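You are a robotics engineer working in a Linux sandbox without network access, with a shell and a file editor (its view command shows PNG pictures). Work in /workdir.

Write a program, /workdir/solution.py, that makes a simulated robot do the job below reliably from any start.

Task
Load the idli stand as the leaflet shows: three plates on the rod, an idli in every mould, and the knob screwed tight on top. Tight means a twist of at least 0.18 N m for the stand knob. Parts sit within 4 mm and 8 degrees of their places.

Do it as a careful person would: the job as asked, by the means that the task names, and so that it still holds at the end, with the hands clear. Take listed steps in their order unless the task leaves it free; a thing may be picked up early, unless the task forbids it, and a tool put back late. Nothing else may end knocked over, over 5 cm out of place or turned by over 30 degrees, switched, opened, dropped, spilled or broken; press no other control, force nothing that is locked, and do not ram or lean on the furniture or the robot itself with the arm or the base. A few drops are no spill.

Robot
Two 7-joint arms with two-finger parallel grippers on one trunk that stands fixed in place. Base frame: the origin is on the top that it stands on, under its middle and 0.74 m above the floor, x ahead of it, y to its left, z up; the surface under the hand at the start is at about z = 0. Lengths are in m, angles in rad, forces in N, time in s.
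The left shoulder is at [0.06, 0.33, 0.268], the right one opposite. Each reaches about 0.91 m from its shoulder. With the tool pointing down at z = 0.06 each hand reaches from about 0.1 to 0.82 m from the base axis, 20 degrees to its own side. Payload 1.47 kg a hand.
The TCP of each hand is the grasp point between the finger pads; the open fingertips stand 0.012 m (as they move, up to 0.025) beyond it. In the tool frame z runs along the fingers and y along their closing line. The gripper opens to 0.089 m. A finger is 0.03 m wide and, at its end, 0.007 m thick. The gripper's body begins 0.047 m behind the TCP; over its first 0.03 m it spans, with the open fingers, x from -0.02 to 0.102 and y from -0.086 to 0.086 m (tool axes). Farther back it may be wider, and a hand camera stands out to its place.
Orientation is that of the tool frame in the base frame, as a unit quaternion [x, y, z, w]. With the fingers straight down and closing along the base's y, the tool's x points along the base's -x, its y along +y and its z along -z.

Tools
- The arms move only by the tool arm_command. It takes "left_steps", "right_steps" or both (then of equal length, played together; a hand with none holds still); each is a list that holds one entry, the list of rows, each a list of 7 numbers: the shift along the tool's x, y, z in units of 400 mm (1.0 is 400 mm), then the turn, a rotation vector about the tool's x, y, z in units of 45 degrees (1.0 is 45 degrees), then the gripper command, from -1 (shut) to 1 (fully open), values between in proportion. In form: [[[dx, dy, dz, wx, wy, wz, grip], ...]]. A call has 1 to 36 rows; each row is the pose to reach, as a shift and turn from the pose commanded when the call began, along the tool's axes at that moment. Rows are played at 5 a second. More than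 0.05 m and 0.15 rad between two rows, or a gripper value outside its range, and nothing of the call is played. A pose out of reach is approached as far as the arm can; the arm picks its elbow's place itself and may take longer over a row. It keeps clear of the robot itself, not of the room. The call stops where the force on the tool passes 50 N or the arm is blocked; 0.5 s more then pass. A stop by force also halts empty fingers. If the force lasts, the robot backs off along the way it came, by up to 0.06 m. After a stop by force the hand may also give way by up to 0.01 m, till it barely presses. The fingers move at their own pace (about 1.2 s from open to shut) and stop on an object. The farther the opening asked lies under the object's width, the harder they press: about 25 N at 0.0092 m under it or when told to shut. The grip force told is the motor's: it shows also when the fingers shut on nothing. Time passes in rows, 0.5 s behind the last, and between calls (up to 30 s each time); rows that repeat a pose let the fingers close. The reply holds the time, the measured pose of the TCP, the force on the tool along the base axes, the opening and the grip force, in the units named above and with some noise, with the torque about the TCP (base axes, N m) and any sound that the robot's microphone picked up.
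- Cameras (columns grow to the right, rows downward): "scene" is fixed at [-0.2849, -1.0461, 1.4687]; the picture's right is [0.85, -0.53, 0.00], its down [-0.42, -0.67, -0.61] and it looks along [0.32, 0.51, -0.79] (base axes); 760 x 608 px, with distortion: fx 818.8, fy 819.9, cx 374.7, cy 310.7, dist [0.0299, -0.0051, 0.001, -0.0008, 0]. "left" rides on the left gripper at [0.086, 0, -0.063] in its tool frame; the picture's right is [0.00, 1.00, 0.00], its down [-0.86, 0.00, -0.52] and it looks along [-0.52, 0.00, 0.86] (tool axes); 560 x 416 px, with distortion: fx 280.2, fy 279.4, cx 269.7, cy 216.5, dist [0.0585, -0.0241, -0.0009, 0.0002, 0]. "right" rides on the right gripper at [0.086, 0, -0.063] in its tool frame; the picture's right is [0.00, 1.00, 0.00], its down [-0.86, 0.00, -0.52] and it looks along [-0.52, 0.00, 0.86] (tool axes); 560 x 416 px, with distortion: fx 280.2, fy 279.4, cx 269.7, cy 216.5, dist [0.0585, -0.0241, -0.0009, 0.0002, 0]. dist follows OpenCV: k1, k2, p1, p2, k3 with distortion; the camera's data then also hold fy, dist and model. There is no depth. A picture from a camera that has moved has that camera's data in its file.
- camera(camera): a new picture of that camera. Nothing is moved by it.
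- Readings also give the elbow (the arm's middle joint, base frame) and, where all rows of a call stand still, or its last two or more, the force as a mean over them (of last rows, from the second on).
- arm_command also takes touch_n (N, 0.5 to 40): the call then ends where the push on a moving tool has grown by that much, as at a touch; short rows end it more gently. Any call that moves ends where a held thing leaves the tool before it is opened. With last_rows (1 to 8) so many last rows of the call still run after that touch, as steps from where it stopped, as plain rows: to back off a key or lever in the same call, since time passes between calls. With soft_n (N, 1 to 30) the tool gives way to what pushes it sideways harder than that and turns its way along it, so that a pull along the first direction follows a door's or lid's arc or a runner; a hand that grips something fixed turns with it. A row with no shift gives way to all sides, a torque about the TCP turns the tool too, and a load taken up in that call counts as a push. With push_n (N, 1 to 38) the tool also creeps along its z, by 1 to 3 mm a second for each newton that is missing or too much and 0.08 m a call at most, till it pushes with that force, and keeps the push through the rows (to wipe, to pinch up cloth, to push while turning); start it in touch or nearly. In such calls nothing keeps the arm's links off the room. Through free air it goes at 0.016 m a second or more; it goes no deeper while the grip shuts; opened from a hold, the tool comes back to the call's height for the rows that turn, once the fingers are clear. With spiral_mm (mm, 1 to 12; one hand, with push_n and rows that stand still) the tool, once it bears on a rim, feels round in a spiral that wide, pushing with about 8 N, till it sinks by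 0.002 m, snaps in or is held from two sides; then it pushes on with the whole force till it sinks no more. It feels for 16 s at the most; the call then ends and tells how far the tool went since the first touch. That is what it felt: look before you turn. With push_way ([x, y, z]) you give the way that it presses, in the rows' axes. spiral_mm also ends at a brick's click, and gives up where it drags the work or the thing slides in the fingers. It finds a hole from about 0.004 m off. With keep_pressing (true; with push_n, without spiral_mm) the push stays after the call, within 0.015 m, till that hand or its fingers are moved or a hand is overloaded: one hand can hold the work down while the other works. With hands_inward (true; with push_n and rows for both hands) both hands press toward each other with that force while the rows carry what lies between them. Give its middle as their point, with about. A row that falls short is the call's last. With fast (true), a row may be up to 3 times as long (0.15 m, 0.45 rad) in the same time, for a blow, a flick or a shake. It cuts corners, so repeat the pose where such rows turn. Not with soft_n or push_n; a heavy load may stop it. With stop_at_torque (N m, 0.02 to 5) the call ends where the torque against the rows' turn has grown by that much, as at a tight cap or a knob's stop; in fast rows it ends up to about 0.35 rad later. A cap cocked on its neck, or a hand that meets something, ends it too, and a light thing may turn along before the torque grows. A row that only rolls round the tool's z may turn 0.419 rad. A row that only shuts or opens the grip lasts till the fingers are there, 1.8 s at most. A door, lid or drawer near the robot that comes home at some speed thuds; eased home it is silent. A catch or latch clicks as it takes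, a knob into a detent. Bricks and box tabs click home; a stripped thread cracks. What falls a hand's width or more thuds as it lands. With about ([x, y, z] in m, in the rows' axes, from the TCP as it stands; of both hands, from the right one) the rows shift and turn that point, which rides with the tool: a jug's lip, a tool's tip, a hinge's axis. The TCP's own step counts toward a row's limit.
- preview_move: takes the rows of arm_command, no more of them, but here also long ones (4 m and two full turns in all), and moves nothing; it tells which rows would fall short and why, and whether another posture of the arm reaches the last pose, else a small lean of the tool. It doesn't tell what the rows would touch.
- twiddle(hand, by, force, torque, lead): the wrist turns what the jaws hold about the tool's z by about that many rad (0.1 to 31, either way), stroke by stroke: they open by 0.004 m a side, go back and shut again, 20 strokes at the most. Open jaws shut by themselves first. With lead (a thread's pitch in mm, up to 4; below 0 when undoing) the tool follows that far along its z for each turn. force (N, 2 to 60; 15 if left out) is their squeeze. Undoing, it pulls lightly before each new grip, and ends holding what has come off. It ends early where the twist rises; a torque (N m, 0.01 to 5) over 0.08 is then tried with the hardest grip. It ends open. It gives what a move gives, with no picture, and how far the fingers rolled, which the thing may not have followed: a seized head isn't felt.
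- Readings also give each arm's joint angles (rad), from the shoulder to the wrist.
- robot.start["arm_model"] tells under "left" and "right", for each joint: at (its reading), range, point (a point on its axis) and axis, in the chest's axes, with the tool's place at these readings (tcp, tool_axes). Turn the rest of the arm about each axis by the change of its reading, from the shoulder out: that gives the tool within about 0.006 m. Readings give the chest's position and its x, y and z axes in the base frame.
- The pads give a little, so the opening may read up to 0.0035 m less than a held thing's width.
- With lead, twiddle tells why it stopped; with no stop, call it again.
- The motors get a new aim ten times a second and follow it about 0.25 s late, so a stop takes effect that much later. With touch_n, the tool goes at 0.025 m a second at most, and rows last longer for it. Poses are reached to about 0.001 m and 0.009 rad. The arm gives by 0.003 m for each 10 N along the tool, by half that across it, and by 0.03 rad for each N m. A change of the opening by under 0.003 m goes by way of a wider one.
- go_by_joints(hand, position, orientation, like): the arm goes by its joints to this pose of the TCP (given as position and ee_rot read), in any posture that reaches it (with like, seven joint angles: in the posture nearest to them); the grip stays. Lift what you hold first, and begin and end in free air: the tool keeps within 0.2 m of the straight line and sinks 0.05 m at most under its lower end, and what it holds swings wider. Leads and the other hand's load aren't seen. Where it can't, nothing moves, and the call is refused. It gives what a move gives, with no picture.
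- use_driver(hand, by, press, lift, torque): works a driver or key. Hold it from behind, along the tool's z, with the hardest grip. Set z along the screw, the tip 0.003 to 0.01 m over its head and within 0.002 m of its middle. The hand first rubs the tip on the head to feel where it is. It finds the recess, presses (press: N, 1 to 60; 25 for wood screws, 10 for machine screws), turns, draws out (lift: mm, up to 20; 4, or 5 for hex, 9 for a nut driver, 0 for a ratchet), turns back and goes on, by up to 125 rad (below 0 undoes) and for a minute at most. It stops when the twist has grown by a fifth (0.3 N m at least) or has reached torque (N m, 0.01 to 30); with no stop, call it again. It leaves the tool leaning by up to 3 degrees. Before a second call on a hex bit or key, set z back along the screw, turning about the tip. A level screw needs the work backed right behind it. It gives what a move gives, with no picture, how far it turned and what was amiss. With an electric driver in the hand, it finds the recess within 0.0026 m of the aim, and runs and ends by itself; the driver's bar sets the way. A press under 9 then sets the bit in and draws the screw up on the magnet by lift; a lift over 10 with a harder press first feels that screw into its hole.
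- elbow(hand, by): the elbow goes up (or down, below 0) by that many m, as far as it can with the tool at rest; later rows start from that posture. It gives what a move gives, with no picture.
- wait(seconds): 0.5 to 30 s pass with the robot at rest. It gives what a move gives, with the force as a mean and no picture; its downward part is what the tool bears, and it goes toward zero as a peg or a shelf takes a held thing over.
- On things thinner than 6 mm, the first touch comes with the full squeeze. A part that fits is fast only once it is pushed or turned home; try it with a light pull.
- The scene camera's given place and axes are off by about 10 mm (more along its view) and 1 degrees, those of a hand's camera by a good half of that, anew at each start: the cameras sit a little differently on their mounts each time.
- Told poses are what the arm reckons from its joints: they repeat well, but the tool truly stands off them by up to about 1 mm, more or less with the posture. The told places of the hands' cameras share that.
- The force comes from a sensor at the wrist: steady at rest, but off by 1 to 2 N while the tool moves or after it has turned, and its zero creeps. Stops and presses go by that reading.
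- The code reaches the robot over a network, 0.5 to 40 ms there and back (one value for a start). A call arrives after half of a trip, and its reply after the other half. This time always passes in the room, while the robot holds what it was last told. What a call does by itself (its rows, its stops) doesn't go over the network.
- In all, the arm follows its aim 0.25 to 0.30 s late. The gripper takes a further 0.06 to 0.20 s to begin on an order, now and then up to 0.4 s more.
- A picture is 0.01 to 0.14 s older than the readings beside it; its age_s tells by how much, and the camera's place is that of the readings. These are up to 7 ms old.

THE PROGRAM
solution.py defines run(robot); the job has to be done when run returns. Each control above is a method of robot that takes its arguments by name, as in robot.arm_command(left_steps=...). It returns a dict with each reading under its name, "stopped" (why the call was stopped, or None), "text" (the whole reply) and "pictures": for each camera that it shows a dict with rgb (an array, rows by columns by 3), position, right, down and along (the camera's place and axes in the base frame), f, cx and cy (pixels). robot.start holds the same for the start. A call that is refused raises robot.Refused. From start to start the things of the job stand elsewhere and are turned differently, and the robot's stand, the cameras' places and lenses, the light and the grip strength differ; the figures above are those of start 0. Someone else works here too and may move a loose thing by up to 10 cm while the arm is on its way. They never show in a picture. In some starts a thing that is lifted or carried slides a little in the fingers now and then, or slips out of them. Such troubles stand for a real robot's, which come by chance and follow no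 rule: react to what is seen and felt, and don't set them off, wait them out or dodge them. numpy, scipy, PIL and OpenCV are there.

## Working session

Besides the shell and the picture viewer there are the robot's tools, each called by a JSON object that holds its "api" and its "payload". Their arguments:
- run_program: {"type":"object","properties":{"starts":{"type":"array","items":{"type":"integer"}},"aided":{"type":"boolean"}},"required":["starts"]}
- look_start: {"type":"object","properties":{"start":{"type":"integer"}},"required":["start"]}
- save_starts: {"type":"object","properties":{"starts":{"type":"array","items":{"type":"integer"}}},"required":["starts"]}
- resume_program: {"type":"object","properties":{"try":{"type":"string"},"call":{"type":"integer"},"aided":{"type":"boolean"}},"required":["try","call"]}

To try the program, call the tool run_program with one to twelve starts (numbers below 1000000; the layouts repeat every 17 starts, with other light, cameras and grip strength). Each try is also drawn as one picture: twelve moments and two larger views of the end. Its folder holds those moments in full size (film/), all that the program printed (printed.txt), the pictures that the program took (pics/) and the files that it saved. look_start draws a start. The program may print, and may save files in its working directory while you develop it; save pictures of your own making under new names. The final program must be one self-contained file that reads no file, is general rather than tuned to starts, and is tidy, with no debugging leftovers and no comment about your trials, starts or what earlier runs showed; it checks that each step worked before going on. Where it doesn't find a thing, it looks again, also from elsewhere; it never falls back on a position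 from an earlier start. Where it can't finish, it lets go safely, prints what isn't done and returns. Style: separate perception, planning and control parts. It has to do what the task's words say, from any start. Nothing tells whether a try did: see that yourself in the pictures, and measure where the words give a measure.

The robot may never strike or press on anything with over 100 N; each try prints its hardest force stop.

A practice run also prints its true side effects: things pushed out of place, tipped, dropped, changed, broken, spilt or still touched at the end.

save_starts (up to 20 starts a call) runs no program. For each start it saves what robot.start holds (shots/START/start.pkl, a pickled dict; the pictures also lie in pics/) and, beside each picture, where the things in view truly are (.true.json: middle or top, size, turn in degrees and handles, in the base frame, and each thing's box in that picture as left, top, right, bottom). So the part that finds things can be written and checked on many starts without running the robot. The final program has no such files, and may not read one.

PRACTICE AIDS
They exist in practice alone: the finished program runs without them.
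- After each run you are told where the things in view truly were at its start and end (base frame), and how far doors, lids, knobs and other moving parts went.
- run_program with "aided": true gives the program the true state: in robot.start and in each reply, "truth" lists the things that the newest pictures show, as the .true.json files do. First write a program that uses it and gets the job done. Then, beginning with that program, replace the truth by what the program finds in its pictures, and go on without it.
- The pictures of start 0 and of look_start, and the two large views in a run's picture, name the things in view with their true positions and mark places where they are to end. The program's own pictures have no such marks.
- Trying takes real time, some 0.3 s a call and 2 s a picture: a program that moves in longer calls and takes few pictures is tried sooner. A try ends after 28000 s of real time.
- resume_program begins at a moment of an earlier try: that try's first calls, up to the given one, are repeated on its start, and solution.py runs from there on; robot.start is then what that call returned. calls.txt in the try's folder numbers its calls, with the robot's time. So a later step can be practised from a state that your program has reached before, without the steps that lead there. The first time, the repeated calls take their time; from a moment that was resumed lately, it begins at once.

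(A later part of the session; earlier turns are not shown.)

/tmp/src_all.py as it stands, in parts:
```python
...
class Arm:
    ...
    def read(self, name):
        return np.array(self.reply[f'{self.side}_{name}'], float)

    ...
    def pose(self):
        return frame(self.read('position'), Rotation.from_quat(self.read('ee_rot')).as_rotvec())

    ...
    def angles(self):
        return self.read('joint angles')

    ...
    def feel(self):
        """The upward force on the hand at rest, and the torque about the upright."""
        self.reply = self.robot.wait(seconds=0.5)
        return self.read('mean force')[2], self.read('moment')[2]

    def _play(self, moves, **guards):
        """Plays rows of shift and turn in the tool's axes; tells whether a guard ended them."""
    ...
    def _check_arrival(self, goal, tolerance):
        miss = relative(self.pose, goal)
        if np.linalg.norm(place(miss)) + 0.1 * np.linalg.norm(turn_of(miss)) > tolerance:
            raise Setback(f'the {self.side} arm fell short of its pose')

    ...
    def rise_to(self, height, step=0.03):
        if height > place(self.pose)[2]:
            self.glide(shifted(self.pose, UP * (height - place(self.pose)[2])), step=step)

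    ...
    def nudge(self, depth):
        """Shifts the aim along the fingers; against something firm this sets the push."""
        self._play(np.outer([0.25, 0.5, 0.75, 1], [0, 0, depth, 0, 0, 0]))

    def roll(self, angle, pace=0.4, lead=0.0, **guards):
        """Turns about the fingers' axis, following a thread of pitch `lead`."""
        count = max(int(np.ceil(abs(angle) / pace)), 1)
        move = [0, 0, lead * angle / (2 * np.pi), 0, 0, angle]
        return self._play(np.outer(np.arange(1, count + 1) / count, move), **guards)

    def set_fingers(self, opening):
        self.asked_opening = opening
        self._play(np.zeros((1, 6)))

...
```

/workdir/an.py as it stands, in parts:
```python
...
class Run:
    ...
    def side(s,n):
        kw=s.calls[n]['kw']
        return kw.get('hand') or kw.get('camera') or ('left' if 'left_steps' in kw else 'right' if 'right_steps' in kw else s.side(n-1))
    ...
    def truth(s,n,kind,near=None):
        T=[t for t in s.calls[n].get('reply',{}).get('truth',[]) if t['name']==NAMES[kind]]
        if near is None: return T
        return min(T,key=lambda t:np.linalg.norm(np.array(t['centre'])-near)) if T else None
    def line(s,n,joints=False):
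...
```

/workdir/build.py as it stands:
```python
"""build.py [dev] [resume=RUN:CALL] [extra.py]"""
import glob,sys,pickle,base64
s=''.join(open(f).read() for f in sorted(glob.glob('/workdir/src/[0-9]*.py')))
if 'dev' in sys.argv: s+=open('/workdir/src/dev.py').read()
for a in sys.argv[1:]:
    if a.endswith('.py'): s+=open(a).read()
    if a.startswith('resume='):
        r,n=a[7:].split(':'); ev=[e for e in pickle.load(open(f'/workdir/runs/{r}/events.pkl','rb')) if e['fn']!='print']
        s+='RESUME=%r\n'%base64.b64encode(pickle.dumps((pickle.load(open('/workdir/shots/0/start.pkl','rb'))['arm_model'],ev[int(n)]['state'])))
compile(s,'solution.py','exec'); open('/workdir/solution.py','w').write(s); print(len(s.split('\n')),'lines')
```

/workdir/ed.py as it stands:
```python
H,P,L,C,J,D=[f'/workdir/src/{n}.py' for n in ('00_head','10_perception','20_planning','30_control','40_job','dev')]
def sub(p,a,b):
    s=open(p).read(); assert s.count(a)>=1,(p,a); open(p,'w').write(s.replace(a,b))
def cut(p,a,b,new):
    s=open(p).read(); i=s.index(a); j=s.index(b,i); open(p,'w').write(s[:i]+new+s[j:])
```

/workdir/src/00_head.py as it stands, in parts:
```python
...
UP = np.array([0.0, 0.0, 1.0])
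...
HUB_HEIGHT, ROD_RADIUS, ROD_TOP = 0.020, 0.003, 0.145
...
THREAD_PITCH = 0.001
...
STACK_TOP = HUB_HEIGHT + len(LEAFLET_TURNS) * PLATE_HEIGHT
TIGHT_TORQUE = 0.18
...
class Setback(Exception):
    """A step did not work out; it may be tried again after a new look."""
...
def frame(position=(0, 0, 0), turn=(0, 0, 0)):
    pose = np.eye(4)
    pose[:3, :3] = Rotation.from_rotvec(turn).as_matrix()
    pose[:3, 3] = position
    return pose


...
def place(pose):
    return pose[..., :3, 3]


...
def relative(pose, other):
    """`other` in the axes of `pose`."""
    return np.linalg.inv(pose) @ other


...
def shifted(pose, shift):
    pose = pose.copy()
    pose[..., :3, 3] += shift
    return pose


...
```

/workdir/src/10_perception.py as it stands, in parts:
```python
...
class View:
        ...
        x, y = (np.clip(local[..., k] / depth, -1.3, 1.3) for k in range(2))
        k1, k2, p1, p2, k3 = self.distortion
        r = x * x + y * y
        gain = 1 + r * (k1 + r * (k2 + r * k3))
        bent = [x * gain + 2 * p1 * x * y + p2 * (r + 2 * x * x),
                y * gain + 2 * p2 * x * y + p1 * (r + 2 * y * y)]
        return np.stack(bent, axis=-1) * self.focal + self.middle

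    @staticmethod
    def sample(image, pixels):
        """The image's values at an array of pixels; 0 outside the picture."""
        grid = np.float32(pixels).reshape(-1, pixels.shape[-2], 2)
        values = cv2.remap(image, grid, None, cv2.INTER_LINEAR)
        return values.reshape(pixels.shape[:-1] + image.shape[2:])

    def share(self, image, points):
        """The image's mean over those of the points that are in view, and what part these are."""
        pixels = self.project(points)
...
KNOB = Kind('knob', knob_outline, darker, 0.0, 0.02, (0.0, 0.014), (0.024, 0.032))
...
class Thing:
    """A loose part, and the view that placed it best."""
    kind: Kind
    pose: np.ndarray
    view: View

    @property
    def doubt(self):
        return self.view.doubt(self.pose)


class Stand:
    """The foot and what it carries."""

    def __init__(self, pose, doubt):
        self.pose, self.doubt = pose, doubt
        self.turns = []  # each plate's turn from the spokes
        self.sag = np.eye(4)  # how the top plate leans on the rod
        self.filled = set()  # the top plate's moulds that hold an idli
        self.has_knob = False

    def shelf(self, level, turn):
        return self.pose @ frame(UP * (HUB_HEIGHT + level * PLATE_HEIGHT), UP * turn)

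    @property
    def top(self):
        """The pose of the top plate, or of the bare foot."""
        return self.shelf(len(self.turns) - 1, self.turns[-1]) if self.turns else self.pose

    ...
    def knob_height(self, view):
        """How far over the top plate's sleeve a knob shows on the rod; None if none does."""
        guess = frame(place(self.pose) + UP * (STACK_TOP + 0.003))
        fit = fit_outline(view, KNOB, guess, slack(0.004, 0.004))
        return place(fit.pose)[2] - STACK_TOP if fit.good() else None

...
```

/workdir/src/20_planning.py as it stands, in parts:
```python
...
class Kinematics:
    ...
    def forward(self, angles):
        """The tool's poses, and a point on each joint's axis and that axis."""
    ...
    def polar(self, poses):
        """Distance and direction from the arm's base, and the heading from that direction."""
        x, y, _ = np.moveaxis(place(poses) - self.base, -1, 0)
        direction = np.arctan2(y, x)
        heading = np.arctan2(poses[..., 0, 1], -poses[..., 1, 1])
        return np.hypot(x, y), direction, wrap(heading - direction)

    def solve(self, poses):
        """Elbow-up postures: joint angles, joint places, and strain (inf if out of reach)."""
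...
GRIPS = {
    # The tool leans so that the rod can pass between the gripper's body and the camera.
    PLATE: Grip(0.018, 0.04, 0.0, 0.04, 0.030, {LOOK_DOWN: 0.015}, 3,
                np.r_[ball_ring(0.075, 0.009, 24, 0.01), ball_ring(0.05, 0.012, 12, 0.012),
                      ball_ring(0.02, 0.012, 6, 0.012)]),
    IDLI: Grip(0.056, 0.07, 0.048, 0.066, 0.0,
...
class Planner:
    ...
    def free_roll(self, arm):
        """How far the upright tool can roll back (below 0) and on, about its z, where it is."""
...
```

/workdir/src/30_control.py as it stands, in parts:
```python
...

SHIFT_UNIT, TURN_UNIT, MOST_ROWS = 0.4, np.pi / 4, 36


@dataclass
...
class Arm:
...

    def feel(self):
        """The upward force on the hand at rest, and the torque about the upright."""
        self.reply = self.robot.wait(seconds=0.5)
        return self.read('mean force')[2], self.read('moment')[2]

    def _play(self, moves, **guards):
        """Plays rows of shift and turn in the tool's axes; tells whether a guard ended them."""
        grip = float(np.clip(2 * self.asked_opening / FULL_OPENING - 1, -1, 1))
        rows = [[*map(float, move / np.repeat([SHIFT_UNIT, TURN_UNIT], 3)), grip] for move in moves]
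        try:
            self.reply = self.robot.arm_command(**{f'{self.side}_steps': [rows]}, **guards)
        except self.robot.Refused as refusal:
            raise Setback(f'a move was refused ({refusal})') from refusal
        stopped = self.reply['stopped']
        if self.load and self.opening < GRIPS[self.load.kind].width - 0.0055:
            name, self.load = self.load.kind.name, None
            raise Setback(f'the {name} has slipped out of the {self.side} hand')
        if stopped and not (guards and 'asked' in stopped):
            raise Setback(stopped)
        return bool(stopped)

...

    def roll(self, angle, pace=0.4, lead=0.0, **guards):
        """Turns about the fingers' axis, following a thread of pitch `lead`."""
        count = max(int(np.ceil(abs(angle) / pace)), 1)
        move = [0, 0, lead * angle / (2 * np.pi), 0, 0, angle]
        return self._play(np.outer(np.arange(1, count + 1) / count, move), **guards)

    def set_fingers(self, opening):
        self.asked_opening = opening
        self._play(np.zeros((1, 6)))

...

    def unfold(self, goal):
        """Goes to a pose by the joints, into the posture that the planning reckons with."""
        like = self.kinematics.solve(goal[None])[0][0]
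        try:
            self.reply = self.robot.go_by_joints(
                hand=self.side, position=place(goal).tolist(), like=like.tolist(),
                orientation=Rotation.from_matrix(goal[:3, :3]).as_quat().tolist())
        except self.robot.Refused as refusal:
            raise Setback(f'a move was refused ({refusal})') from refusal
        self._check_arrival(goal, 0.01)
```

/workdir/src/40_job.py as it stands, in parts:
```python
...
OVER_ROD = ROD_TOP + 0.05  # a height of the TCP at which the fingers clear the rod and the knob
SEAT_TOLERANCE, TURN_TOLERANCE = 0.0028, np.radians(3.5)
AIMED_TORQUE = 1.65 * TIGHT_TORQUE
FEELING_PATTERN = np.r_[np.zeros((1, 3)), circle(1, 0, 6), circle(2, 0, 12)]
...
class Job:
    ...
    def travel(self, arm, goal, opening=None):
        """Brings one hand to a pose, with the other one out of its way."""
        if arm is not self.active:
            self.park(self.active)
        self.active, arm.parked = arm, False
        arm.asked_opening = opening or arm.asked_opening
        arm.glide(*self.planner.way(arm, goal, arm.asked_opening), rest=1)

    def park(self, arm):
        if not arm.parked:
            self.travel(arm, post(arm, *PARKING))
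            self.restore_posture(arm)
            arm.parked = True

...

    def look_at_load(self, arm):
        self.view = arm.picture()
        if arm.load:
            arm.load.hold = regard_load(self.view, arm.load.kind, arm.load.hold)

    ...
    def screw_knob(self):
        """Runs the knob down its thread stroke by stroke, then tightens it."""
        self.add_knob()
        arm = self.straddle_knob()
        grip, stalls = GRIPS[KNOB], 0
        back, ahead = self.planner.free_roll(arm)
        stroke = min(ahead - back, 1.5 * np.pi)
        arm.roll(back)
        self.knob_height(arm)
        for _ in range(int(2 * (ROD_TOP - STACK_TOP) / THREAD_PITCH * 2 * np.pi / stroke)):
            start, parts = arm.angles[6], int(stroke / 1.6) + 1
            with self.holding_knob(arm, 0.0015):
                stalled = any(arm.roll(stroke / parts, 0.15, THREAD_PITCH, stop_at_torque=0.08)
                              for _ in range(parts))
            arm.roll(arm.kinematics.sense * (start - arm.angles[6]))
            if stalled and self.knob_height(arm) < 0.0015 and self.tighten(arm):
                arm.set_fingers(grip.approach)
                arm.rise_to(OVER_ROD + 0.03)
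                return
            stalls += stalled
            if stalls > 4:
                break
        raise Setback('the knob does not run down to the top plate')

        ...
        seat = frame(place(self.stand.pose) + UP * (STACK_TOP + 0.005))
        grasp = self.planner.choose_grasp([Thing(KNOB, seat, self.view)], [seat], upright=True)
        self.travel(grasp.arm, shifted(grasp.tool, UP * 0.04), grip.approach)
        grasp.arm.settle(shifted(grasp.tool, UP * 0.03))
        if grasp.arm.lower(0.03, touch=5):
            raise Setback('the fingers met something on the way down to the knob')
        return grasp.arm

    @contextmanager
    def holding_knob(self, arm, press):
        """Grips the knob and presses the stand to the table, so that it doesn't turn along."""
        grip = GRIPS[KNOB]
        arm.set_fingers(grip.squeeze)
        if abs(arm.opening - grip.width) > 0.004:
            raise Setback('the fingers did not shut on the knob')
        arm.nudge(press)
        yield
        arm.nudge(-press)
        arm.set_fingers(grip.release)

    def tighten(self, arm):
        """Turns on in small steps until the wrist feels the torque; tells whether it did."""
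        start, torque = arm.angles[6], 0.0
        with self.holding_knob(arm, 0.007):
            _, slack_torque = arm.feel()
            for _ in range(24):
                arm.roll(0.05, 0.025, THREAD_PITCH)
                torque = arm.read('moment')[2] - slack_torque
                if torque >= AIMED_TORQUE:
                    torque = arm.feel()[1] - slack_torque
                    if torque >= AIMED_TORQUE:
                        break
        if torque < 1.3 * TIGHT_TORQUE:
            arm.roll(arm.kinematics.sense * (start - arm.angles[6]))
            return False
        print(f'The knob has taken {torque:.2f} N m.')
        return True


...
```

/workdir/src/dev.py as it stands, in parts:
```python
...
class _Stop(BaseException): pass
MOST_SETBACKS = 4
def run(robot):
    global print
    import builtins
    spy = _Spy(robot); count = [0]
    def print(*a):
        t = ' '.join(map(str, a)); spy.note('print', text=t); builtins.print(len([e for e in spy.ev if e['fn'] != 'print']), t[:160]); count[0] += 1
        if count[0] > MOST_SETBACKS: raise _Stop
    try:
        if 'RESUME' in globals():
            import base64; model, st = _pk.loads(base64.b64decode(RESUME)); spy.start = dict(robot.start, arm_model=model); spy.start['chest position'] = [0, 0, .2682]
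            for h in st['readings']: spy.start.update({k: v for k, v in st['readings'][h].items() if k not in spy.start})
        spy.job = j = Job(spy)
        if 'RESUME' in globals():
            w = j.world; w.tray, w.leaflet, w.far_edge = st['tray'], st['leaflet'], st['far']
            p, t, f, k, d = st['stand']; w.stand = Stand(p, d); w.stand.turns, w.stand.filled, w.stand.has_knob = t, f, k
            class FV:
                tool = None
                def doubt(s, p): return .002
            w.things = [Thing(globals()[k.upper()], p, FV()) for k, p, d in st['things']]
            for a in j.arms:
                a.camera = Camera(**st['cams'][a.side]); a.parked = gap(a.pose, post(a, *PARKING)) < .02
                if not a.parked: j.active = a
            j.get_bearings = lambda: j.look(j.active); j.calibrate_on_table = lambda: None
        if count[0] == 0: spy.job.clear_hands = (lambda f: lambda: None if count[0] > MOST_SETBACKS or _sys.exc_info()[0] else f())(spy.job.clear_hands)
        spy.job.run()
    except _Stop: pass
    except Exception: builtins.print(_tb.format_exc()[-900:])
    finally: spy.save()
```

```bash
cd /workdir; cat > t10.py <<'EOF'
from an import *
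R=Run(sys.argv[1]); a,b=int(sys.argv[2]),int(sys.argv[3])
for n in range(a,min(b,R.N)+1):
    k=R.truth(n,'knob'); p=R.truth(n,'plate',np.array([.3,0,.2])); l=R.line(n).split(' '); r=R.calls[n]['reply']; h=R.side(n)
    if R.calls[n]['fn']=='camera': print(*l); continue
    print(l[0],l[2].split('/')[-1],*l[4:],'M',r[h+'_moment'][:2],'k',k and (k[0]['centre'][2],k[0]['yaw']),'p',p and (*p['centre'][:2],p['yaw']))
EOF
python3 t10.py 015_start105 5 32;python3 t10.py 015_start105 84 138
```

```text
5 lower p511.5,48.3,35.9 h-45/-0 o55.7 F0,0,0 Mz0.00 M [0.01, 0.0] k (0.015, -7.0) p (0.337, 0.056, -90.0)
6 set_fingers p511.5,48.3,35.9 h-45/-0 o32.0 F0,0,0 Mz0.00 M [0.0, 0.02] k (0.015, -7.0) p (0.337, 0.056, -90.0)
7 rise_to p512.1,48.1,76.4 h-45/-0 o32.0 F0,0,-0 Mz0.00 M [-0.02, 0.04] k (0.055, -7.0) p (0.337, 0.056, -90.0)
8 travel p335.2,57.8,205.5 h-30/0 o32.0 F0,-0,-0 Mz0.00 M [0.02, 0.04] k (0.184, 8.0) p (0.337, 0.056, -90.0)
9 R look/look_at_load PIC
10 settle p335.9,57.3,184.9 h-30/-0 o32.0 F-0,0,0 Mz0.00 M [0.0, -0.01] k (0.163, 8.0) p (0.337, 0.056, -90.0)
11 lower p335.7,57.0,176.5 h-30/-0 o32.0 F1,-0,-0 Mz0.02 STOP touch M [0.02, -0.01] k (0.155, 8.0) p (0.337, 0.056, -90.0)
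12 set_fingers p335.7,57.0,176.4 h-30/-0 o44.5 F-0,-0,-0 Mz0.00 M [0.02, -0.02] k (0.155, 8.0) p (0.337, 0.056, -90.0)
13 roll p336.0,57.6,176.4 h-149/0 o44.5 F-0,1,-0 Mz0.07 M [-0.14, 0.02] k (0.155, 8.0) p (0.337, 0.056, -90.0)
14 R screw_knob/knob_height PIC
15 set_fingers p336.4,57.1,176.3 h-149/0 o31.7 F1,-2,0 Mz0.05 M [-0.15, -0.02] k (0.155, 8.0) p (0.337, 0.056, -90.0)
16 nudge p336.4,57.0,176.3 h-149/0 o31.7 F0,-0,2 Mz0.05 M [-0.17, -0.03] k (0.155, 8.0) p (0.337, 0.056, -90.0)
17 roll p335.9,57.3,176.1 h121/0 o31.7 F-1,-2,4 Mz-0.04 M [0.04, 0.06] k (0.155, -82.0) p (0.336, 0.057, -91.0)
18 roll p336.3,57.6,175.8 h30/0 o31.7 F-1,-2,4 Mz-0.01 M [0.24, 0.24] k (0.154, -172.0) p (0.337, 0.057, -91.0)
19 roll p336.1,57.8,175.4 h-60/0 o31.7 F-1,-0,4 Mz0.04 M [-0.02, 0.05] k (0.154, 98.0) p (0.337, 0.057, -91.0)
20 nudge p336.1,57.8,175.4 h-59/-0 o31.7 F0,1,0 Mz-0.02 M [-0.03, 0.05] k (0.154, 98.0) p (0.337, 0.057, -91.0)
21 set_fingers p336.3,57.4,175.8 h-59/-0 o44.5 F0,0,0 Mz0.01 M [-0.01, 0.01] k (0.154, 98.0) p (0.337, 0.057, -91.0)
22 roll p336.9,57.1,175.7 h179/-0 o44.5 F0,0,0 Mz0.08 M [-0.09, 0.06] k (0.154, 98.0) p (0.337, 0.057, -91.0)
23 set_fingers p337.1,57.2,175.8 h178/0 o31.7 F2,2,0 Mz0.07 M [-0.08, 0.02] k (0.154, 98.0) p (0.337, 0.057, -91.0)
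24 nudge p337.1,57.3,175.7 h178/0 o31.7 F2,-1,2 Mz0.09 M [-0.1, 0.02] k (0.154, 98.0) p (0.336, 0.057, -91.0)
25 roll p335.4,57.0,175.7 h88/0 o31.7 F-1,-3,4 Mz-0.02 M [-0.07, 0.16] k (0.154, 8.0) p (0.336, 0.057, -91.0)
26 roll p335.7,58.4,175.0 h-1/0 o31.7 F-2,1,3 Mz0.02 M [0.21, 0.07] k (0.154, -82.0) p (0.337, 0.058, -90.0)
27 roll p337.4,57.7,175.0 h-92/-0 o31.7 F1,2,2 Mz0.03 M [0.11, 0.04] k (0.153, -172.0) p (0.338, 0.056, -91.0)
28 nudge p337.3,57.5,175.0 h-92/-0 o31.7 F2,2,1 Mz-0.01 M [0.14, 0.03] k (0.153, -172.0) p (0.337, 0.056, -91.0)
29 set_fingers p336.3,57.3,174.7 h-92/-0 o44.5 F-0,0,-0 Mz0.02 M [-0.03, -0.02] k (0.153, -172.0) p (0.337, 0.056, -91.0)
30 roll p336.3,58.1,175.3 h146/-0 o44.5 F-0,0,0 Mz0.04 M [-0.07, -0.01] k (0.153, -172.0) p (0.337, 0.056, -91.0)
31 set_fingers p335.7,57.5,175.3 h146/-0 o31.7 F-2,1,-0 Mz0.08 M [-0.05, 0.06] k (0.153, -172.0) p (0.338, 0.056, -91.0)
32 nudge p335.7,57.6,175.2 h146/0 o31.7 F-2,-0,2 Mz0.06 M [-0.06, 0.06] k (0.153, -172.0) p (0.338, 0.056, -91.0)
84 nudge p336.4,58.3,172.7 h-164/0 o32.0 F0,0,0 Mz-0.03 M [0.03, 0.0] k (0.149, 155.0) p (0.336, 0.058, -111.0)
85 set_fingers p336.4,58.3,172.7 h-164/0 o43.5 F0,0,0 Mz0.01 M [0.01, -0.01] k (0.149, 155.0) p (0.336, 0.058, -111.0)
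86 roll p336.0,58.7,172.6 h-22/0 o43.5 F0,-0,-0 Mz-0.07 M [0.08, 0.0] k (0.149, 155.0) p (0.336, 0.058, -111.0)
87 set_fingers p335.7,58.4,172.9 h-22/0 o32.0 F-0,-1,0 Mz-0.06 M [0.03, 0.0] k (0.149, 155.0) p (0.336, 0.058, -111.0)
88 nudge p335.7,58.4,172.9 h-22/0 o32.0 F-1,-1,3 Mz-0.06 M [0.02, 0.03] k (0.149, 155.0) p (0.336, 0.058, -111.0)
89 roll p336.0,58.3,172.6 h-112/0 o32.0 F-2,0,4 Mz0.03 M [0.04, 0.09] k (0.149, 65.0) p (0.336, 0.058, -111.0)
90 roll p336.1,58.2,172.4 h-164/0 o32.0 F-0,0,3 Mz0.06 M [-0.08, 0.05] k (0.149, 13.0) p (0.336, 0.058, -111.0)
91 roll p336.1,58.2,172.4 h-164/0 o32.0 F-0,-0,3 Mz0.03 M [0.0, 0.01] k (0.149, 13.0) p (0.336, 0.058, -111.0)
92 nudge p336.1,58.2,172.4 h-164/0 o32.0 F0,0,0 Mz-0.03 M [-0.01, -0.02] k (0.149, 13.0) p (0.336, 0.058, -111.0)
93 set_fingers p336.0,58.2,172.1 h-164/0 o43.5 F0,-0,0 Mz-0.01 M [0.02, -0.01] k (0.149, 13.0) p (0.336, 0.058, -111.0)
94 roll p335.9,58.2,172.4 h-32/0 o43.5 F0,-0,0 Mz-0.06 M [0.1, 0.02] k (0.149, 13.0) p (0.336, 0.058, -111.0)
95 set_fingers p336.0,58.3,172.2 h-32/0 o31.7 F-0,-1,-0 Mz-0.09 M [0.09, -0.02] k (0.149, 13.0) p (0.336, 0.058, -111.0)
96 nudge p336.0,58.3,172.2 h-32/0 o31.7 F-1,-1,2 Mz-0.07 M [0.06, -0.02] k (0.149, 13.0) p (0.336, 0.058, -111.0)
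97 roll p336.1,58.1,172.2 h-49/0 o31.7 F0,0,1 Mz0.00 STOP stopped in row 4 (right hand): the torque grew by the amount asked; the commanded pose is now the measured one M [0.02, 0.01] k (0.149, -4.0) p (0.336, 0.058, -111.0)
98 nudge p335.8,57.9,172.2 h-49/0 o31.7 F0,-0,-4 Mz0.00 M [0.01, -0.01] k (0.149, -4.0) p (0.336, 0.058, -111.0)
99 set_fingers p336.2,58.2,173.6 h-49/0 o44.5 F0,-0,0 Mz0.00 M [0.04, 0.01] k (0.149, -4.0) p (0.335, 0.058, -111.0)
100 roll p336.6,58.3,173.6 h-33/0 o44.5 F0,-0,0 Mz0.00 M [0.02, 0.01] k (0.149, -4.0) p (0.335, 0.058, -111.0)
101 R screw_knob/knob_height PIC
102 set_fingers p336.5,58.0,173.7 h-33/0 o31.7 F-1,-1,1 Mz-0.04 M [-0.02, 0.03] k (0.149, -4.0) p (0.336, 0.058, -111.0)
103 nudge p336.6,58.0,173.7 h-33/0 o31.7 F-6,-5,15 Mz-0.04 M [-0.14, 0.14] k (0.149, -4.0) p (0.336, 0.058, -111.0)
104 feel p336.6,58.0,173.7 h-33/0 o31.7 F-6,-5,15 Mz-0.03 M [-0.14, 0.14] k (0.149, -4.0) p (0.336, 0.058, -111.0)
105 roll p337.0,58.4,173.8 h-36/0 o31.7 F-6,-4,15 Mz0.05 M [-0.1, 0.12] k (0.149, -7.0) p (0.336, 0.058, -111.0)
106 roll p336.9,58.3,173.8 h-39/0 o31.7 F-4,-3,14 Mz0.09 M [-0.08, 0.18] k (0.149, -9.0) p (0.336, 0.058, -111.0)
107 roll p336.9,58.3,173.7 h-42/0 o31.7 F-4,-4,14 Mz0.09 M [-0.1, 0.15] k (0.149, -12.0) p (0.336, 0.058, -111.0)
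108 roll p336.9,58.3,173.7 h-45/0 o31.7 F-3,-3,14 Mz0.09 M [-0.12, 0.16] k (0.149, -15.0) p (0.336, 0.058, -111.0)
109 roll p336.9,58.2,173.7 h-47/0 o31.7 F-3,-3,14 Mz0.09 M [-0.1, 0.13] k (0.149, -18.0) p (0.336, 0.058, -111.0)
110 roll p336.8,58.2,173.7 h-50/0 o31.7 F-3,-3,14 Mz0.13 M [-0.14, 0.19] k (0.149, -21.0) p (0.336, 0.058, -111.0)
111 roll p337.0,58.5,173.7 h-53/0 o31.7 F-3,-3,14 Mz0.13 M [-0.13, 0.17] k (0.149, -24.0) p (0.336, 0.059, -112.0)
112 roll p337.0,58.5,173.7 h-56/0 o31.7 F-4,-3,14 Mz0.13 M [-0.15, 0.17] k (0.149, -27.0) p (0.336, 0.059, -112.0)
113 roll p337.0,58.5,173.7 h-59/0 o31.7 F-4,-3,14 Mz0.12 M [-0.14, 0.14] k (0.149, -29.0) p (0.336, 0.059, -112.0)
114 roll p336.9,58.4,173.7 h-61/1 o31.7 F-3,-3,14 Mz0.17 M [-0.14, 0.16] k (0.149, -32.0) p (0.336, 0.059, -112.0)
115 roll p336.9,58.5,173.6 h-65/0 o31.7 F-3,-3,14 Mz0.16 M [-0.1, 0.19] k (0.149, -35.0) p (0.336, 0.059, -112.0)
116 roll p336.8,58.4,173.6 h-67/0 o31.7 F-3,-3,14 Mz0.18 M [-0.12, 0.17] k (0.149, -38.0) p (0.336, 0.059, -112.0)
117 roll p336.8,58.4,173.6 h-70/0 o31.7 F-3,-3,14 Mz0.23 M [-0.13, 0.15] k (0.149, -41.0) p (0.336, 0.059, -112.0)
118 roll p336.8,58.4,173.6 h-73/0 o31.7 F-3,-3,14 Mz0.25 M [-0.1, 0.19] k (0.149, -43.0) p (0.336, 0.059, -112.0)
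119 roll p336.7,58.4,173.6 h-76/0 o31.7 F-3,-3,14 Mz0.26 M [-0.11, 0.16] k (0.149, -46.0) p (0.336, 0.059, -112.0)
120 roll p336.7,58.4,173.6 h-79/0 o31.7 F-3,-3,13 Mz0.27 M [-0.11, 0.18] k (0.149, -49.0) p (0.336, 0.059, -112.0)
121 feel p336.7,58.4,173.6 h-79/0 o31.7 F-3,-2,13 Mz0.17 M [-0.11, 0.18] k (0.149, -49.0) p (0.336, 0.059, -112.0)
122 roll p336.8,59.3,173.2 h-81/1 o31.7 F-2,-0,11 Mz0.34 M [-0.03, -0.11] k (0.149, -51.0) p (0.336, 0.059, -113.0)
123 feel p336.8,59.3,173.2 h-82/0 o31.7 F-3,-1,11 Mz0.19 M [-0.03, -0.1] k (0.149, -52.0) p (0.336, 0.059, -113.0)
124 roll p337.1,59.6,173.2 h-84/0 o31.7 F-2,-0,11 Mz0.34 M [0.01, -0.08] k (0.149, -54.0) p (0.337, 0.06, -113.0)
125 feel p337.1,59.6,173.2 h-84/0 o31.7 F-2,-0,11 Mz0.20 M [0.02, -0.07] k (0.149, -54.0) p (0.337, 0.06, -113.0)
126 roll p337.3,59.6,173.2 h-87/1 o31.7 F1,0,10 Mz0.32 M [0.03, -0.07] k (0.149, -57.0) p (0.337, 0.06, -115.0)
127 feel p337.3,59.6,173.2 h-87/0 o31.7 F1,1,10 Mz0.22 M [0.14, 0.02] k (0.149, -57.0) p (0.337, 0.06, -115.0)
128 roll p337.0,59.6,173.1 h-90/1 o31.7 F0,0,10 Mz0.30 M [-0.01, -0.13] k (0.149, -59.0) p (0.337, 0.06, -117.0)
129 feel p337.0,59.6,173.1 h-90/0 o31.7 F-0,0,10 Mz0.21 M [-0.02, -0.15] k (0.149, -60.0) p (0.337, 0.06, -117.0)
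130 roll p337.1,59.8,173.0 h-93/0 o31.7 F1,1,10 Mz0.24 M [0.01, 0.16] k (0.149, -62.0) p (0.337, 0.06, -119.0)
131 roll p337.1,59.9,173.0 h-96/0 o31.7 F-0,-0,11 Mz0.27 M [0.08, 0.07] k (0.149, -64.0) p (0.337, 0.06, -121.0)
132 feel p337.1,59.9,173.0 h-96/0 o31.7 F-1,-0,11 Mz0.29 M [-0.11, -0.1] k (0.149, -65.0) p (0.337, 0.06, -121.0)
133 nudge p336.3,59.1,173.1 h-96/0 o31.7 F0,2,-0 Mz0.08 M [0.1, -0.28] k (0.149, -65.0) p (0.336, 0.059, -121.0)
134 set_fingers p336.6,58.1,174.0 h-96/-0 o43.5 F-0,0,-0 Mz0.02 M [-0.03, 0.0] k (0.149, -65.0) p (0.336, 0.059, -121.0)
135 set_fingers p336.6,58.1,174.0 h-96/-0 o55.7 F-0,0,-0 Mz0.03 M [-0.01, -0.02] k (0.149, -65.0) p (0.336, 0.059, -121.0)
136 rise_to p336.2,58.4,225.2 h-96/0 o55.7 F0,0,-0 Mz0.02 M [-0.02, -0.01] k (0.149, -65.0) p (0.336, 0.059, -121.0)
137 travel p271.4,-694.8,399.3 h-60/-26 o55.7 F0,0,-0 Mz0.00 M [-0.03, 0.0] k (0.149, -65.0) p (0.336, 0.059, -121.0)
138 unfold p271.2,-694.4,399.3 h-60/-26 o55.7 F-0,0,0 Mz0.02 M [-0.01, -0.02] k (0.149, -65.0) p (0.336, 0.059, -121.0)
```

```bash
cd /workdir && python3 t10.py 015_start105 38 83 | cut -c1-135 | grep -v "set_fingers\|nudge"; python3 - <<'EOF'
from an import *
R=Run('015_start105')
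for n in (12,13,19,22,120,121): r=R.calls[n]['reply']; print(n,r['right_joint angles'],[l for l in r['text'].split('\n') if 'allow' in l or 'mean' in l])
print(R.calls[121]['reply'].keys())
EOF
```

```text
38 roll p336.3,57.6,174.6 h105/0 o44.5 F-0,0,0 Mz0.03 M [-0.03, -0.05] k (0.153, -82.0) p (0.336, 0.058, -96.0)
41 roll p335.4,58.4,174.4 h14/0 o31.7 F-3,-1,5 Mz0.00 M [-0.03, 0.04] k (0.152, -172.0) p (0.336, 0.058, -96.0)
42 roll p336.9,58.7,174.2 h-76/-0 o31.7 F1,2,3 Mz0.05 M [-0.07, 0.07] k (0.152, 98.0) p (0.337, 0.057, -97.0)
43 roll p336.1,56.8,174.3 h-164/-0 o31.7 F-2,-2,5 Mz0.07 M [-0.05, 0.11] k (0.152, 9.0) p (0.335, 0.056, -99.0)
46 roll p335.9,57.6,174.0 h63/0 o44.5 F0,0,0 Mz-0.03 M [-0.03, 0.02] k (0.152, 9.0) p (0.335, 0.056, -99.0)
49 roll p336.5,56.8,174.1 h-28/0 o32.0 F-3,-3,5 Mz0.02 M [0.0, 0.01] k (0.152, -81.0) p (0.335, 0.057, -100.0)
50 roll p336.1,57.9,173.5 h-117/-0 o32.0 F-4,-0,4 Mz0.07 M [-0.06, 0.01] k (0.151, -171.0) p (0.336, 0.058, -101.0)
51 roll p335.9,58.7,173.4 h-164/0 o32.0 F-2,1,3 Mz0.05 M [0.17, 0.11] k (0.151, 142.0) p (0.336, 0.058, -101.0)
54 roll p335.9,58.0,173.0 h39/0 o43.5 F0,-0,0 Mz-0.03 M [0.03, 0.02] k (0.151, 142.0) p (0.337, 0.058, -101.0)
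57 roll p336.5,57.4,172.8 h-51/-0 o31.7 F1,1,3 Mz0.02 M [0.18, 0.06] k (0.151, 52.0) p (0.337, 0.056, -103.0)
58 roll p337.0,56.4,172.7 h-141/-0 o31.7 F0,-2,3 Mz0.06 M [-0.05, 0.05] k (0.151, -38.0) p (0.336, 0.055, -105.0)
59 roll p336.8,56.3,172.6 h-165/0 o31.7 F0,-2,3 Mz0.03 M [0.05, 0.01] k (0.151, -62.0) p (0.335, 0.056, -105.0)
62 roll p335.8,57.2,172.7 h20/0 o44.5 F0,-0,-0 Mz-0.04 M [0.1, 0.01] k (0.151, -62.0) p (0.335, 0.056, -105.0)
65 roll p335.2,58.3,172.6 h-70/0 o31.7 F-1,1,2 Mz0.02 M [-0.01, 0.03] k (0.151, -152.0) p (0.335, 0.059, -108.0)
66 roll p336.4,58.2,172.5 h-159/-0 o31.7 F-0,1,1 Mz0.03 STOP topped in row 11 (right hand): the torque grew by the amount asked; the co
69 roll p336.9,57.4,173.4 h4/0 o43.5 F1,-1,0 Mz-0.02 M [0.06, 0.09] k (0.15, 120.0) p (0.337, 0.058, -110.0)
70 R screw_knob/knob_height PIC
73 roll p336.2,58.6,173.1 h-86/0 o31.7 F-1,-1,3 Mz0.02 M [0.04, -0.26] k (0.15, 30.0) p (0.336, 0.058, -111.0)
74 roll p336.6,58.5,172.8 h-165/0 o31.7 F-0,-0,3 Mz0.07 M [-0.08, 0.0] k (0.15, -49.0) p (0.336, 0.058, -111.0)
75 roll p336.6,58.5,172.8 h-165/0 o31.7 F-0,-1,3 Mz0.00 M [-0.02, 0.0] k (0.15, -49.0) p (0.336, 0.058, -111.0)
78 roll p335.9,58.7,173.1 h-9/0 o44.5 F-0,-0,0 Mz-0.06 M [0.03, -0.04] k (0.15, -49.0) p (0.336, 0.058, -111.0)
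81 roll p336.5,58.7,173.0 h-99/0 o32.0 F-1,-0,2 Mz0.05 M [0.02, -0.24] k (0.15, -139.0) p (0.336, 0.058, -111.0)
82 roll p336.4,58.3,172.7 h-164/0 o32.0 F-0,-0,3 Mz0.05 M [-0.01, 0.0] k (0.149, 155.0) p (0.336, 0.058, -111.0)
83 roll p336.5,58.3,172.7 h-164/0 o32.0 F-0,-0,3 Mz0.01 M [0.03, 0.0] k (0.149, 155.0) p (0.336, 0.058, -111.0)
12 [-0.314, 0.295, 1.344, 2.094, -0.347, 1.007, 1.737] ['left_mean force: [0.17, -0.08, -0.45]', 'right_mean force: [0.12, -0.19, -0.24]', "right joints allow a turn about the tool's z of: [1.396, -5.411]"]
13 [-0.339, 1.124, 1.745, 2.014, -1.098, 1.525, -1.976] ["right joints allow a turn about the tool's z of: [5.585, -1.047]"]
19 [-0.222, 0.223, 1.229, 2.098, -0.251, 0.983, 2.18] ["right joints allow a turn about the tool's z of: [0.873, -5.76]"]
22 [-0.356, 1.045, 1.709, 2.019, -1.04, 1.459, -1.445] ["right joints allow a turn about the tool's z of: [5.061, -1.745]"]
120 [2.274, 0.918, -1.653, 2.035, 0.955, 1.354, 1.649] ["right joints allow a turn about the tool's z of: [1.396, -5.236]"]
121 [2.274, 0.92, -1.653, 2.035, 0.955, 1.354, 1.653] ['left_mean force: [0.16, 0.14, 0.05]', 'right_mean force: [-2.76, -2.78, 13.26]']
dict_keys(['stopped', 'text', 'time_s', 'left_position', 'left_ee_rot', 'left_contact_force', 'left_mean force', 'left_moment', 'left_opening', 'left_gripper_force', 'left_joint angles', 'left_elbow', 'right_position', 'right_ee_rot', 'right_contact_force', 'right_mean force', 'right_moment', 'right_opening', 'right_gripper_force', 'right_joint angles', 'right_elbow', 'chest position', 'chest axes', 'truth'])
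```

```bash
cd /workdir && ls runs/006* runs/007* | head -30 | tr '\n' ' '; cut -c1-330 runs/006*/printed.txt | grep -i -A1 "twid\|stroke\|rolled" | head -24; python3 - <<'EOF'
from an import *
R=Run('015_start105')
for n in (8,12,13,17,18,19,22,25,26,27,30,33,34,35,38,41,42,43,46): r=R.calls[n]['reply']; print(n,R.line(n).split()[5],r['right_joint angles'],r['right_elbow'])
EOF
```

```text
runs/006_start0: calls.txt film film.png k0.pkl k1.pkl k2.pkl k3.pkl pics printed.txt solution.py  runs/007_start0: calls.txt film film.png k0.pkl k1.pkl pics printed.txt solution.py    >> ['time_s: 357.6', 'right_position: [0.2727, -0.0185, 0.1763]', 'right_contact_force: [-0.1, -1.3, -4.2]', 'right_mean force: [-0.14, -1.14, -4.24]', 'right_moment: [0.28, 0.04, 0.05]', 'right_opening: 0.0464', 'right_gripper_force: 0.0', 'fingers rolled: 18.675', 'strokes: 7']
   TRUTH [(' foot', [0.273, -0.018, 0.072], -92.0, 0), ('plate', [0.273, -0.019, 0.115], -99.0, 0), ('plate', [0.273, -0.018, 0.077], -33.0, 0), ('plate', [0.272, -0.019, 0.039], 29.0, 0), (' knob', [0.273, -0.018, 0.152], 155.0, 0)]
   >> ['time_s: 422.9', 'right_position: [0.2728, -0.0181, 0.1748]', 'right_contact_force: [-0.1, -0.8, -4.1]', 'right_mean force: [0.22, -1.15, -4.27]', 'right_moment: [0.2, 0.04, 0.05]', 'right_opening: 0.0477', 'right_gripper_force: 0.0', 'fingers rolled: 15.708', 'strokes: 6']
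   TRUTH [(' foot', [0.273, -0.018, 0.072], -94.0, 0), ('plate', [0.274, -0.018, 0.115], -101.0, 0), ('plate', [0.273, -0.018, 0.077], -34.0, 0), ('plate', [0.273, -0.019, 0.039], 27.0, 0), (' knob', [0.273, -0.018, 0.15], -25.0, 0)]
   >> ['time_s: 488.0', 'right_position: [0.2731, -0.0181, 0.174]', 'right_contact_force: [0.1, -0.9, -4.5]', 'right_mean force: [0.09, -1.01, -4.28]', 'right_moment: [0.22, 0.07, 0.06]', 'right_opening: 0.0477', 'right_gripper_force: 0.0', 'fingers rolled: 15.708', 'strokes: 6']
   TRUTH [(' foot', [0.273, -0.018, 0.072], 129.0, 0), ('plate', [0.272, -0.018, 0.115], 122.0, 0), ('plate', [0.273, -0.018, 0.077], -171.0, 0), ('plate', [0.273, -0.018, 0.039], -110.0, 0), (' knob', [0.273, -0.018, 0.149], 157.0, 0)]
8 h-30/0 [-0.412, 0.255, 1.447, 2.053, -0.288, 1.072, 1.696] [0.1539, -0.314, 0.55]
12 h-30/-0 [-0.314, 0.295, 1.344, 2.094, -0.347, 1.007, 1.737] [0.1669, -0.3111, 0.5451]
13 h-149/0 [-0.339, 1.124, 1.745, 2.014, -1.098, 1.525, -1.976] [0.3228, -0.3681, 0.4029]
17 h121/0 [-0.374, 0.867, 1.635, 2.03, -0.901, 1.333, -0.513] [0.2851, -0.362, 0.46]
18 h30/0 [-0.386, 0.539, 1.496, 2.066, -0.6, 1.114, 0.86] [0.222, -0.3389, 0.517]
19 h-60/0 [-0.222, 0.223, 1.229, 2.098, -0.251, 0.983, 2.18] [0.1511, -0.3001, 0.5499]
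22 h179/-0 [-0.356, 1.045, 1.709, 2.019, -1.04, 1.459, -1.445] [0.312, -0.3689, 0.4209]
25 h88/0 [-0.389, 0.752, 1.59, 2.047, -0.803, 1.246, -0.012] [0.2648, -0.3571, 0.4829]
26 h-1/0 [-0.361, 0.415, 1.429, 2.082, -0.476, 1.049, 1.332] [0.195, -0.3259, 0.5331]
27 h-92/-0 [-0.134, 0.187, 1.129, 2.098, -0.204, 0.976, 2.705] [0.1421, -0.2928, 0.552]
30 h146/-0 [-0.37, 0.937, 1.663, 2.03, -0.96, 1.374, -0.925] [0.2969, -0.366, 0.4451]
33 h56/0 [-0.389, 0.632, 1.534, 2.058, -0.695, 1.166, 0.482] [0.2409, -0.3478, 0.5031]
34 h-34/-0 [-0.297, 0.283, 1.319, 2.098, -0.328, 0.998, 1.792] [0.165, -0.309, 0.5461]
35 h-124/-0 [1.609, 0.101, -0.67, 2.108, 0.079, 0.956, 3.058] [0.0902, -0.2581, 0.5551]
38 h105/0 [1.265, 0.082, -0.319, 2.108, 0.031, 0.953, -0.897] [0.0979, -0.2651, 0.5557]
41 h14/0 [1.274, 0.086, -0.326, 2.107, 0.033, 0.956, 0.679] [0.0982, -0.2641, 0.5561]
42 h-76/-0 [1.285, 0.089, -0.34, 2.103, 0.037, 0.955, 2.244] [0.0979, -0.2628, 0.5559]
43 h-164/-0 [2.234, 1.154, -1.752, 2.012, 1.119, 1.55, 3.06] [-0.0618, -0.0899, 0.396]
46 h63/0 [2.26, 0.408, -1.417, 2.084, 0.466, 1.047, -0.49] [0.0211, -0.201, 0.5341]
```

```bash
cd /workdir && cat > /tmp/e.py <<'EOF'
from ed import *
cut(C,'    def feel(self):','    def _play','''    @property
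    def push(self):
        """The upward force on the hand."""
        return self.read('contact_force')[2]

    @property
    def twist(self):
        """The torque on the hand about the upright."""
        return self.read('moment')[2]

    def _call(self, control, **arguments):
        """Works one of the robot's controls; gives why that was stopped, or None."""
        try:
            self.reply = control(**arguments)
        except self.robot.Refused as refusal:
            raise Setback(f'a move was refused ({refusal})') from refusal
        if self.load and self.opening < GRIPS[self.load.kind].width - 0.0055:
            name, self.load = self.load.kind.name, None
            raise Setback(f'the {name} has slipped out of the {self.side} hand')
        return self.reply['stopped']

''')
cut(C,'''        try:
            self.reply = self.robot.arm_command''','''        if stopped and not''','''        stopped = self._call(self.robot.arm_command, **{f'{self.side}_steps': [rows]}, **guards)
''')
cut(C,'    def roll(','    def set_fingers','''    def roll(self, angle, pace, shift, **guards):
        """Turns about the fingers' axis while shifting along the tool's axes."""
        count = max(int(np.ceil(abs(angle) / pace)), 1)
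        return self._play(np.outer(np.arange(1, count + 1) / count, [*shift, 0, 0, angle]), **guards)

    def screw(self, angle, pace, **guards):
        return self.roll(angle, pace, UP * THREAD_PITCH * angle / (2 * np.pi), **guards)

    def wind_back(self, start):
        """Rolls back to where a stroke began, as much lower as it has brought the knob."""
        angle = self.kinematics.polar(self.pose)[2] - self.kinematics.polar(start)[2]
        start = shifted(start, UP * THREAD_PITCH * angle / (2 * np.pi))
        self.roll(angle, 0.4, place(relative(self.pose, start)))
        return start

''')
cut(C,'''        try:
            self.reply = self.robot.go_by_joints''','''        self._check_arrival(goal, 0.01)''','''        self._call(self.robot.go_by_joints, hand=self.side, position=place(goal).tolist(),
                   orientation=Rotation.from_matrix(goal[:3, :3]).as_quat().tolist(),
                   like=like.tolist())
''')
sub(C,'''    def unfold(''','''    def raise_elbow(self, tolerance):
        """Brings an elbow that has swung aside back up, with the tool at rest."""
        highest = self.kinematics.solve(self.pose[None])[1][0, 3]
        if np.linalg.norm(self.kinematics.forward(self.angles[None])[1][0, 3] - highest) > tolerance:
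            self._call(self.robot.elbow, hand=self.side, by=0.3)

    def unfold(''')
sub(J,'''arm.asked_opening), rest=1)
''','''arm.asked_opening), rest=1)
        arm.raise_elbow(0.08)
''')
sub(J,'''            self.restore_posture(arm)
''','')
cut(J,'''    @staticmethod
    def restore_posture''','    def look_at_load','')
cut(J,'''        grip, stalls = GRIPS[KNOB], 0''','''        raise Setback('the knob does not run''','''        arm.raise_elbow(0.02)
        back, ahead = self.planner.free_roll(arm)
        stroke = min(ahead - back, 1.5 * np.pi)
        start = arm.wind_back(arm.pose @ frame(turn=UP * (back + ahead - stroke) / 2))
        self.knob_height(arm)
        for _ in range(int(1.5 * (ROD_TOP - STACK_TOP) / THREAD_PITCH * 2 * np.pi / stroke)):
            with self.holding_knob(arm, 10):
                stalled = arm.screw(stroke, 0.15, stop_at_torque=0.12)
            start = arm.wind_back(start)
            if stalled and self.knob_height(arm) < 0.0015:
                torque = self.tighten(arm)
                if torque >= LEAST_TORQUE:
                    arm.set_fingers(GRIPS[KNOB].approach)
                    arm.rise_to(OVER_ROD + 0.03)
                    return print(f'The knob has taken {torque:.2f} N m.')
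                start = arm.wind_back(start)
''')
cut(J,'''    @contextmanager''','def run(robot)','''    @contextmanager
    def holding_knob(self, arm, force):
        """Grips the knob and presses the stand to the table, so that it doesn't turn along."""
        grip = GRIPS[KNOB]
        arm.set_fingers(grip.squeeze)
        if abs(arm.opening - grip.width) > 0.004:
            raise Setback('the fingers did not shut on the knob')
        arm.nudge(force * ARM_GIVE)
        yield
        arm.nudge(-force * ARM_GIVE)
        arm.set_fingers(grip.release)

    def tighten(self, arm):
        """Turns on in small steps until the wrist feels the aimed torque; gives what it felt."""
        twists = []
        with self.holding_knob(arm, 22):
            before = arm.twist
            while len(twists) < 2 or len(twists) < 26 and min(twists[-2:]) - before < AIMED_TORQUE:
                arm.screw(0.06, 0.03)
                twists.append(arm.twist)
        return np.mean(twists[-2:]) - max(before, arm.twist)


''')
sub(J,'AIMED_TORQUE = 1.65 * TIGHT_TORQUE','AIMED_TORQUE, LEAST_TORQUE = 1.7 * TIGHT_TORQUE, 1.4 * TIGHT_TORQUE')
sub(C,'MOST_ROWS = 0.4, np.pi / 4, 36\n','MOST_ROWS = 0.4, np.pi / 4, 36\nARM_GIVE = 0.00045  # along the tool, with the pads, for each newton\n')
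cut(C,'''    @property
    def push''','''    @property
    def twist''','')
EOF
PYTHONPATH=. python3 /tmp/e.py; sed -i 's/^MOST_SETBACKS = 4/MOST_SETBACKS = 8/' src/dev.py; python3 build.py dev
```

```text
1919 lines
```

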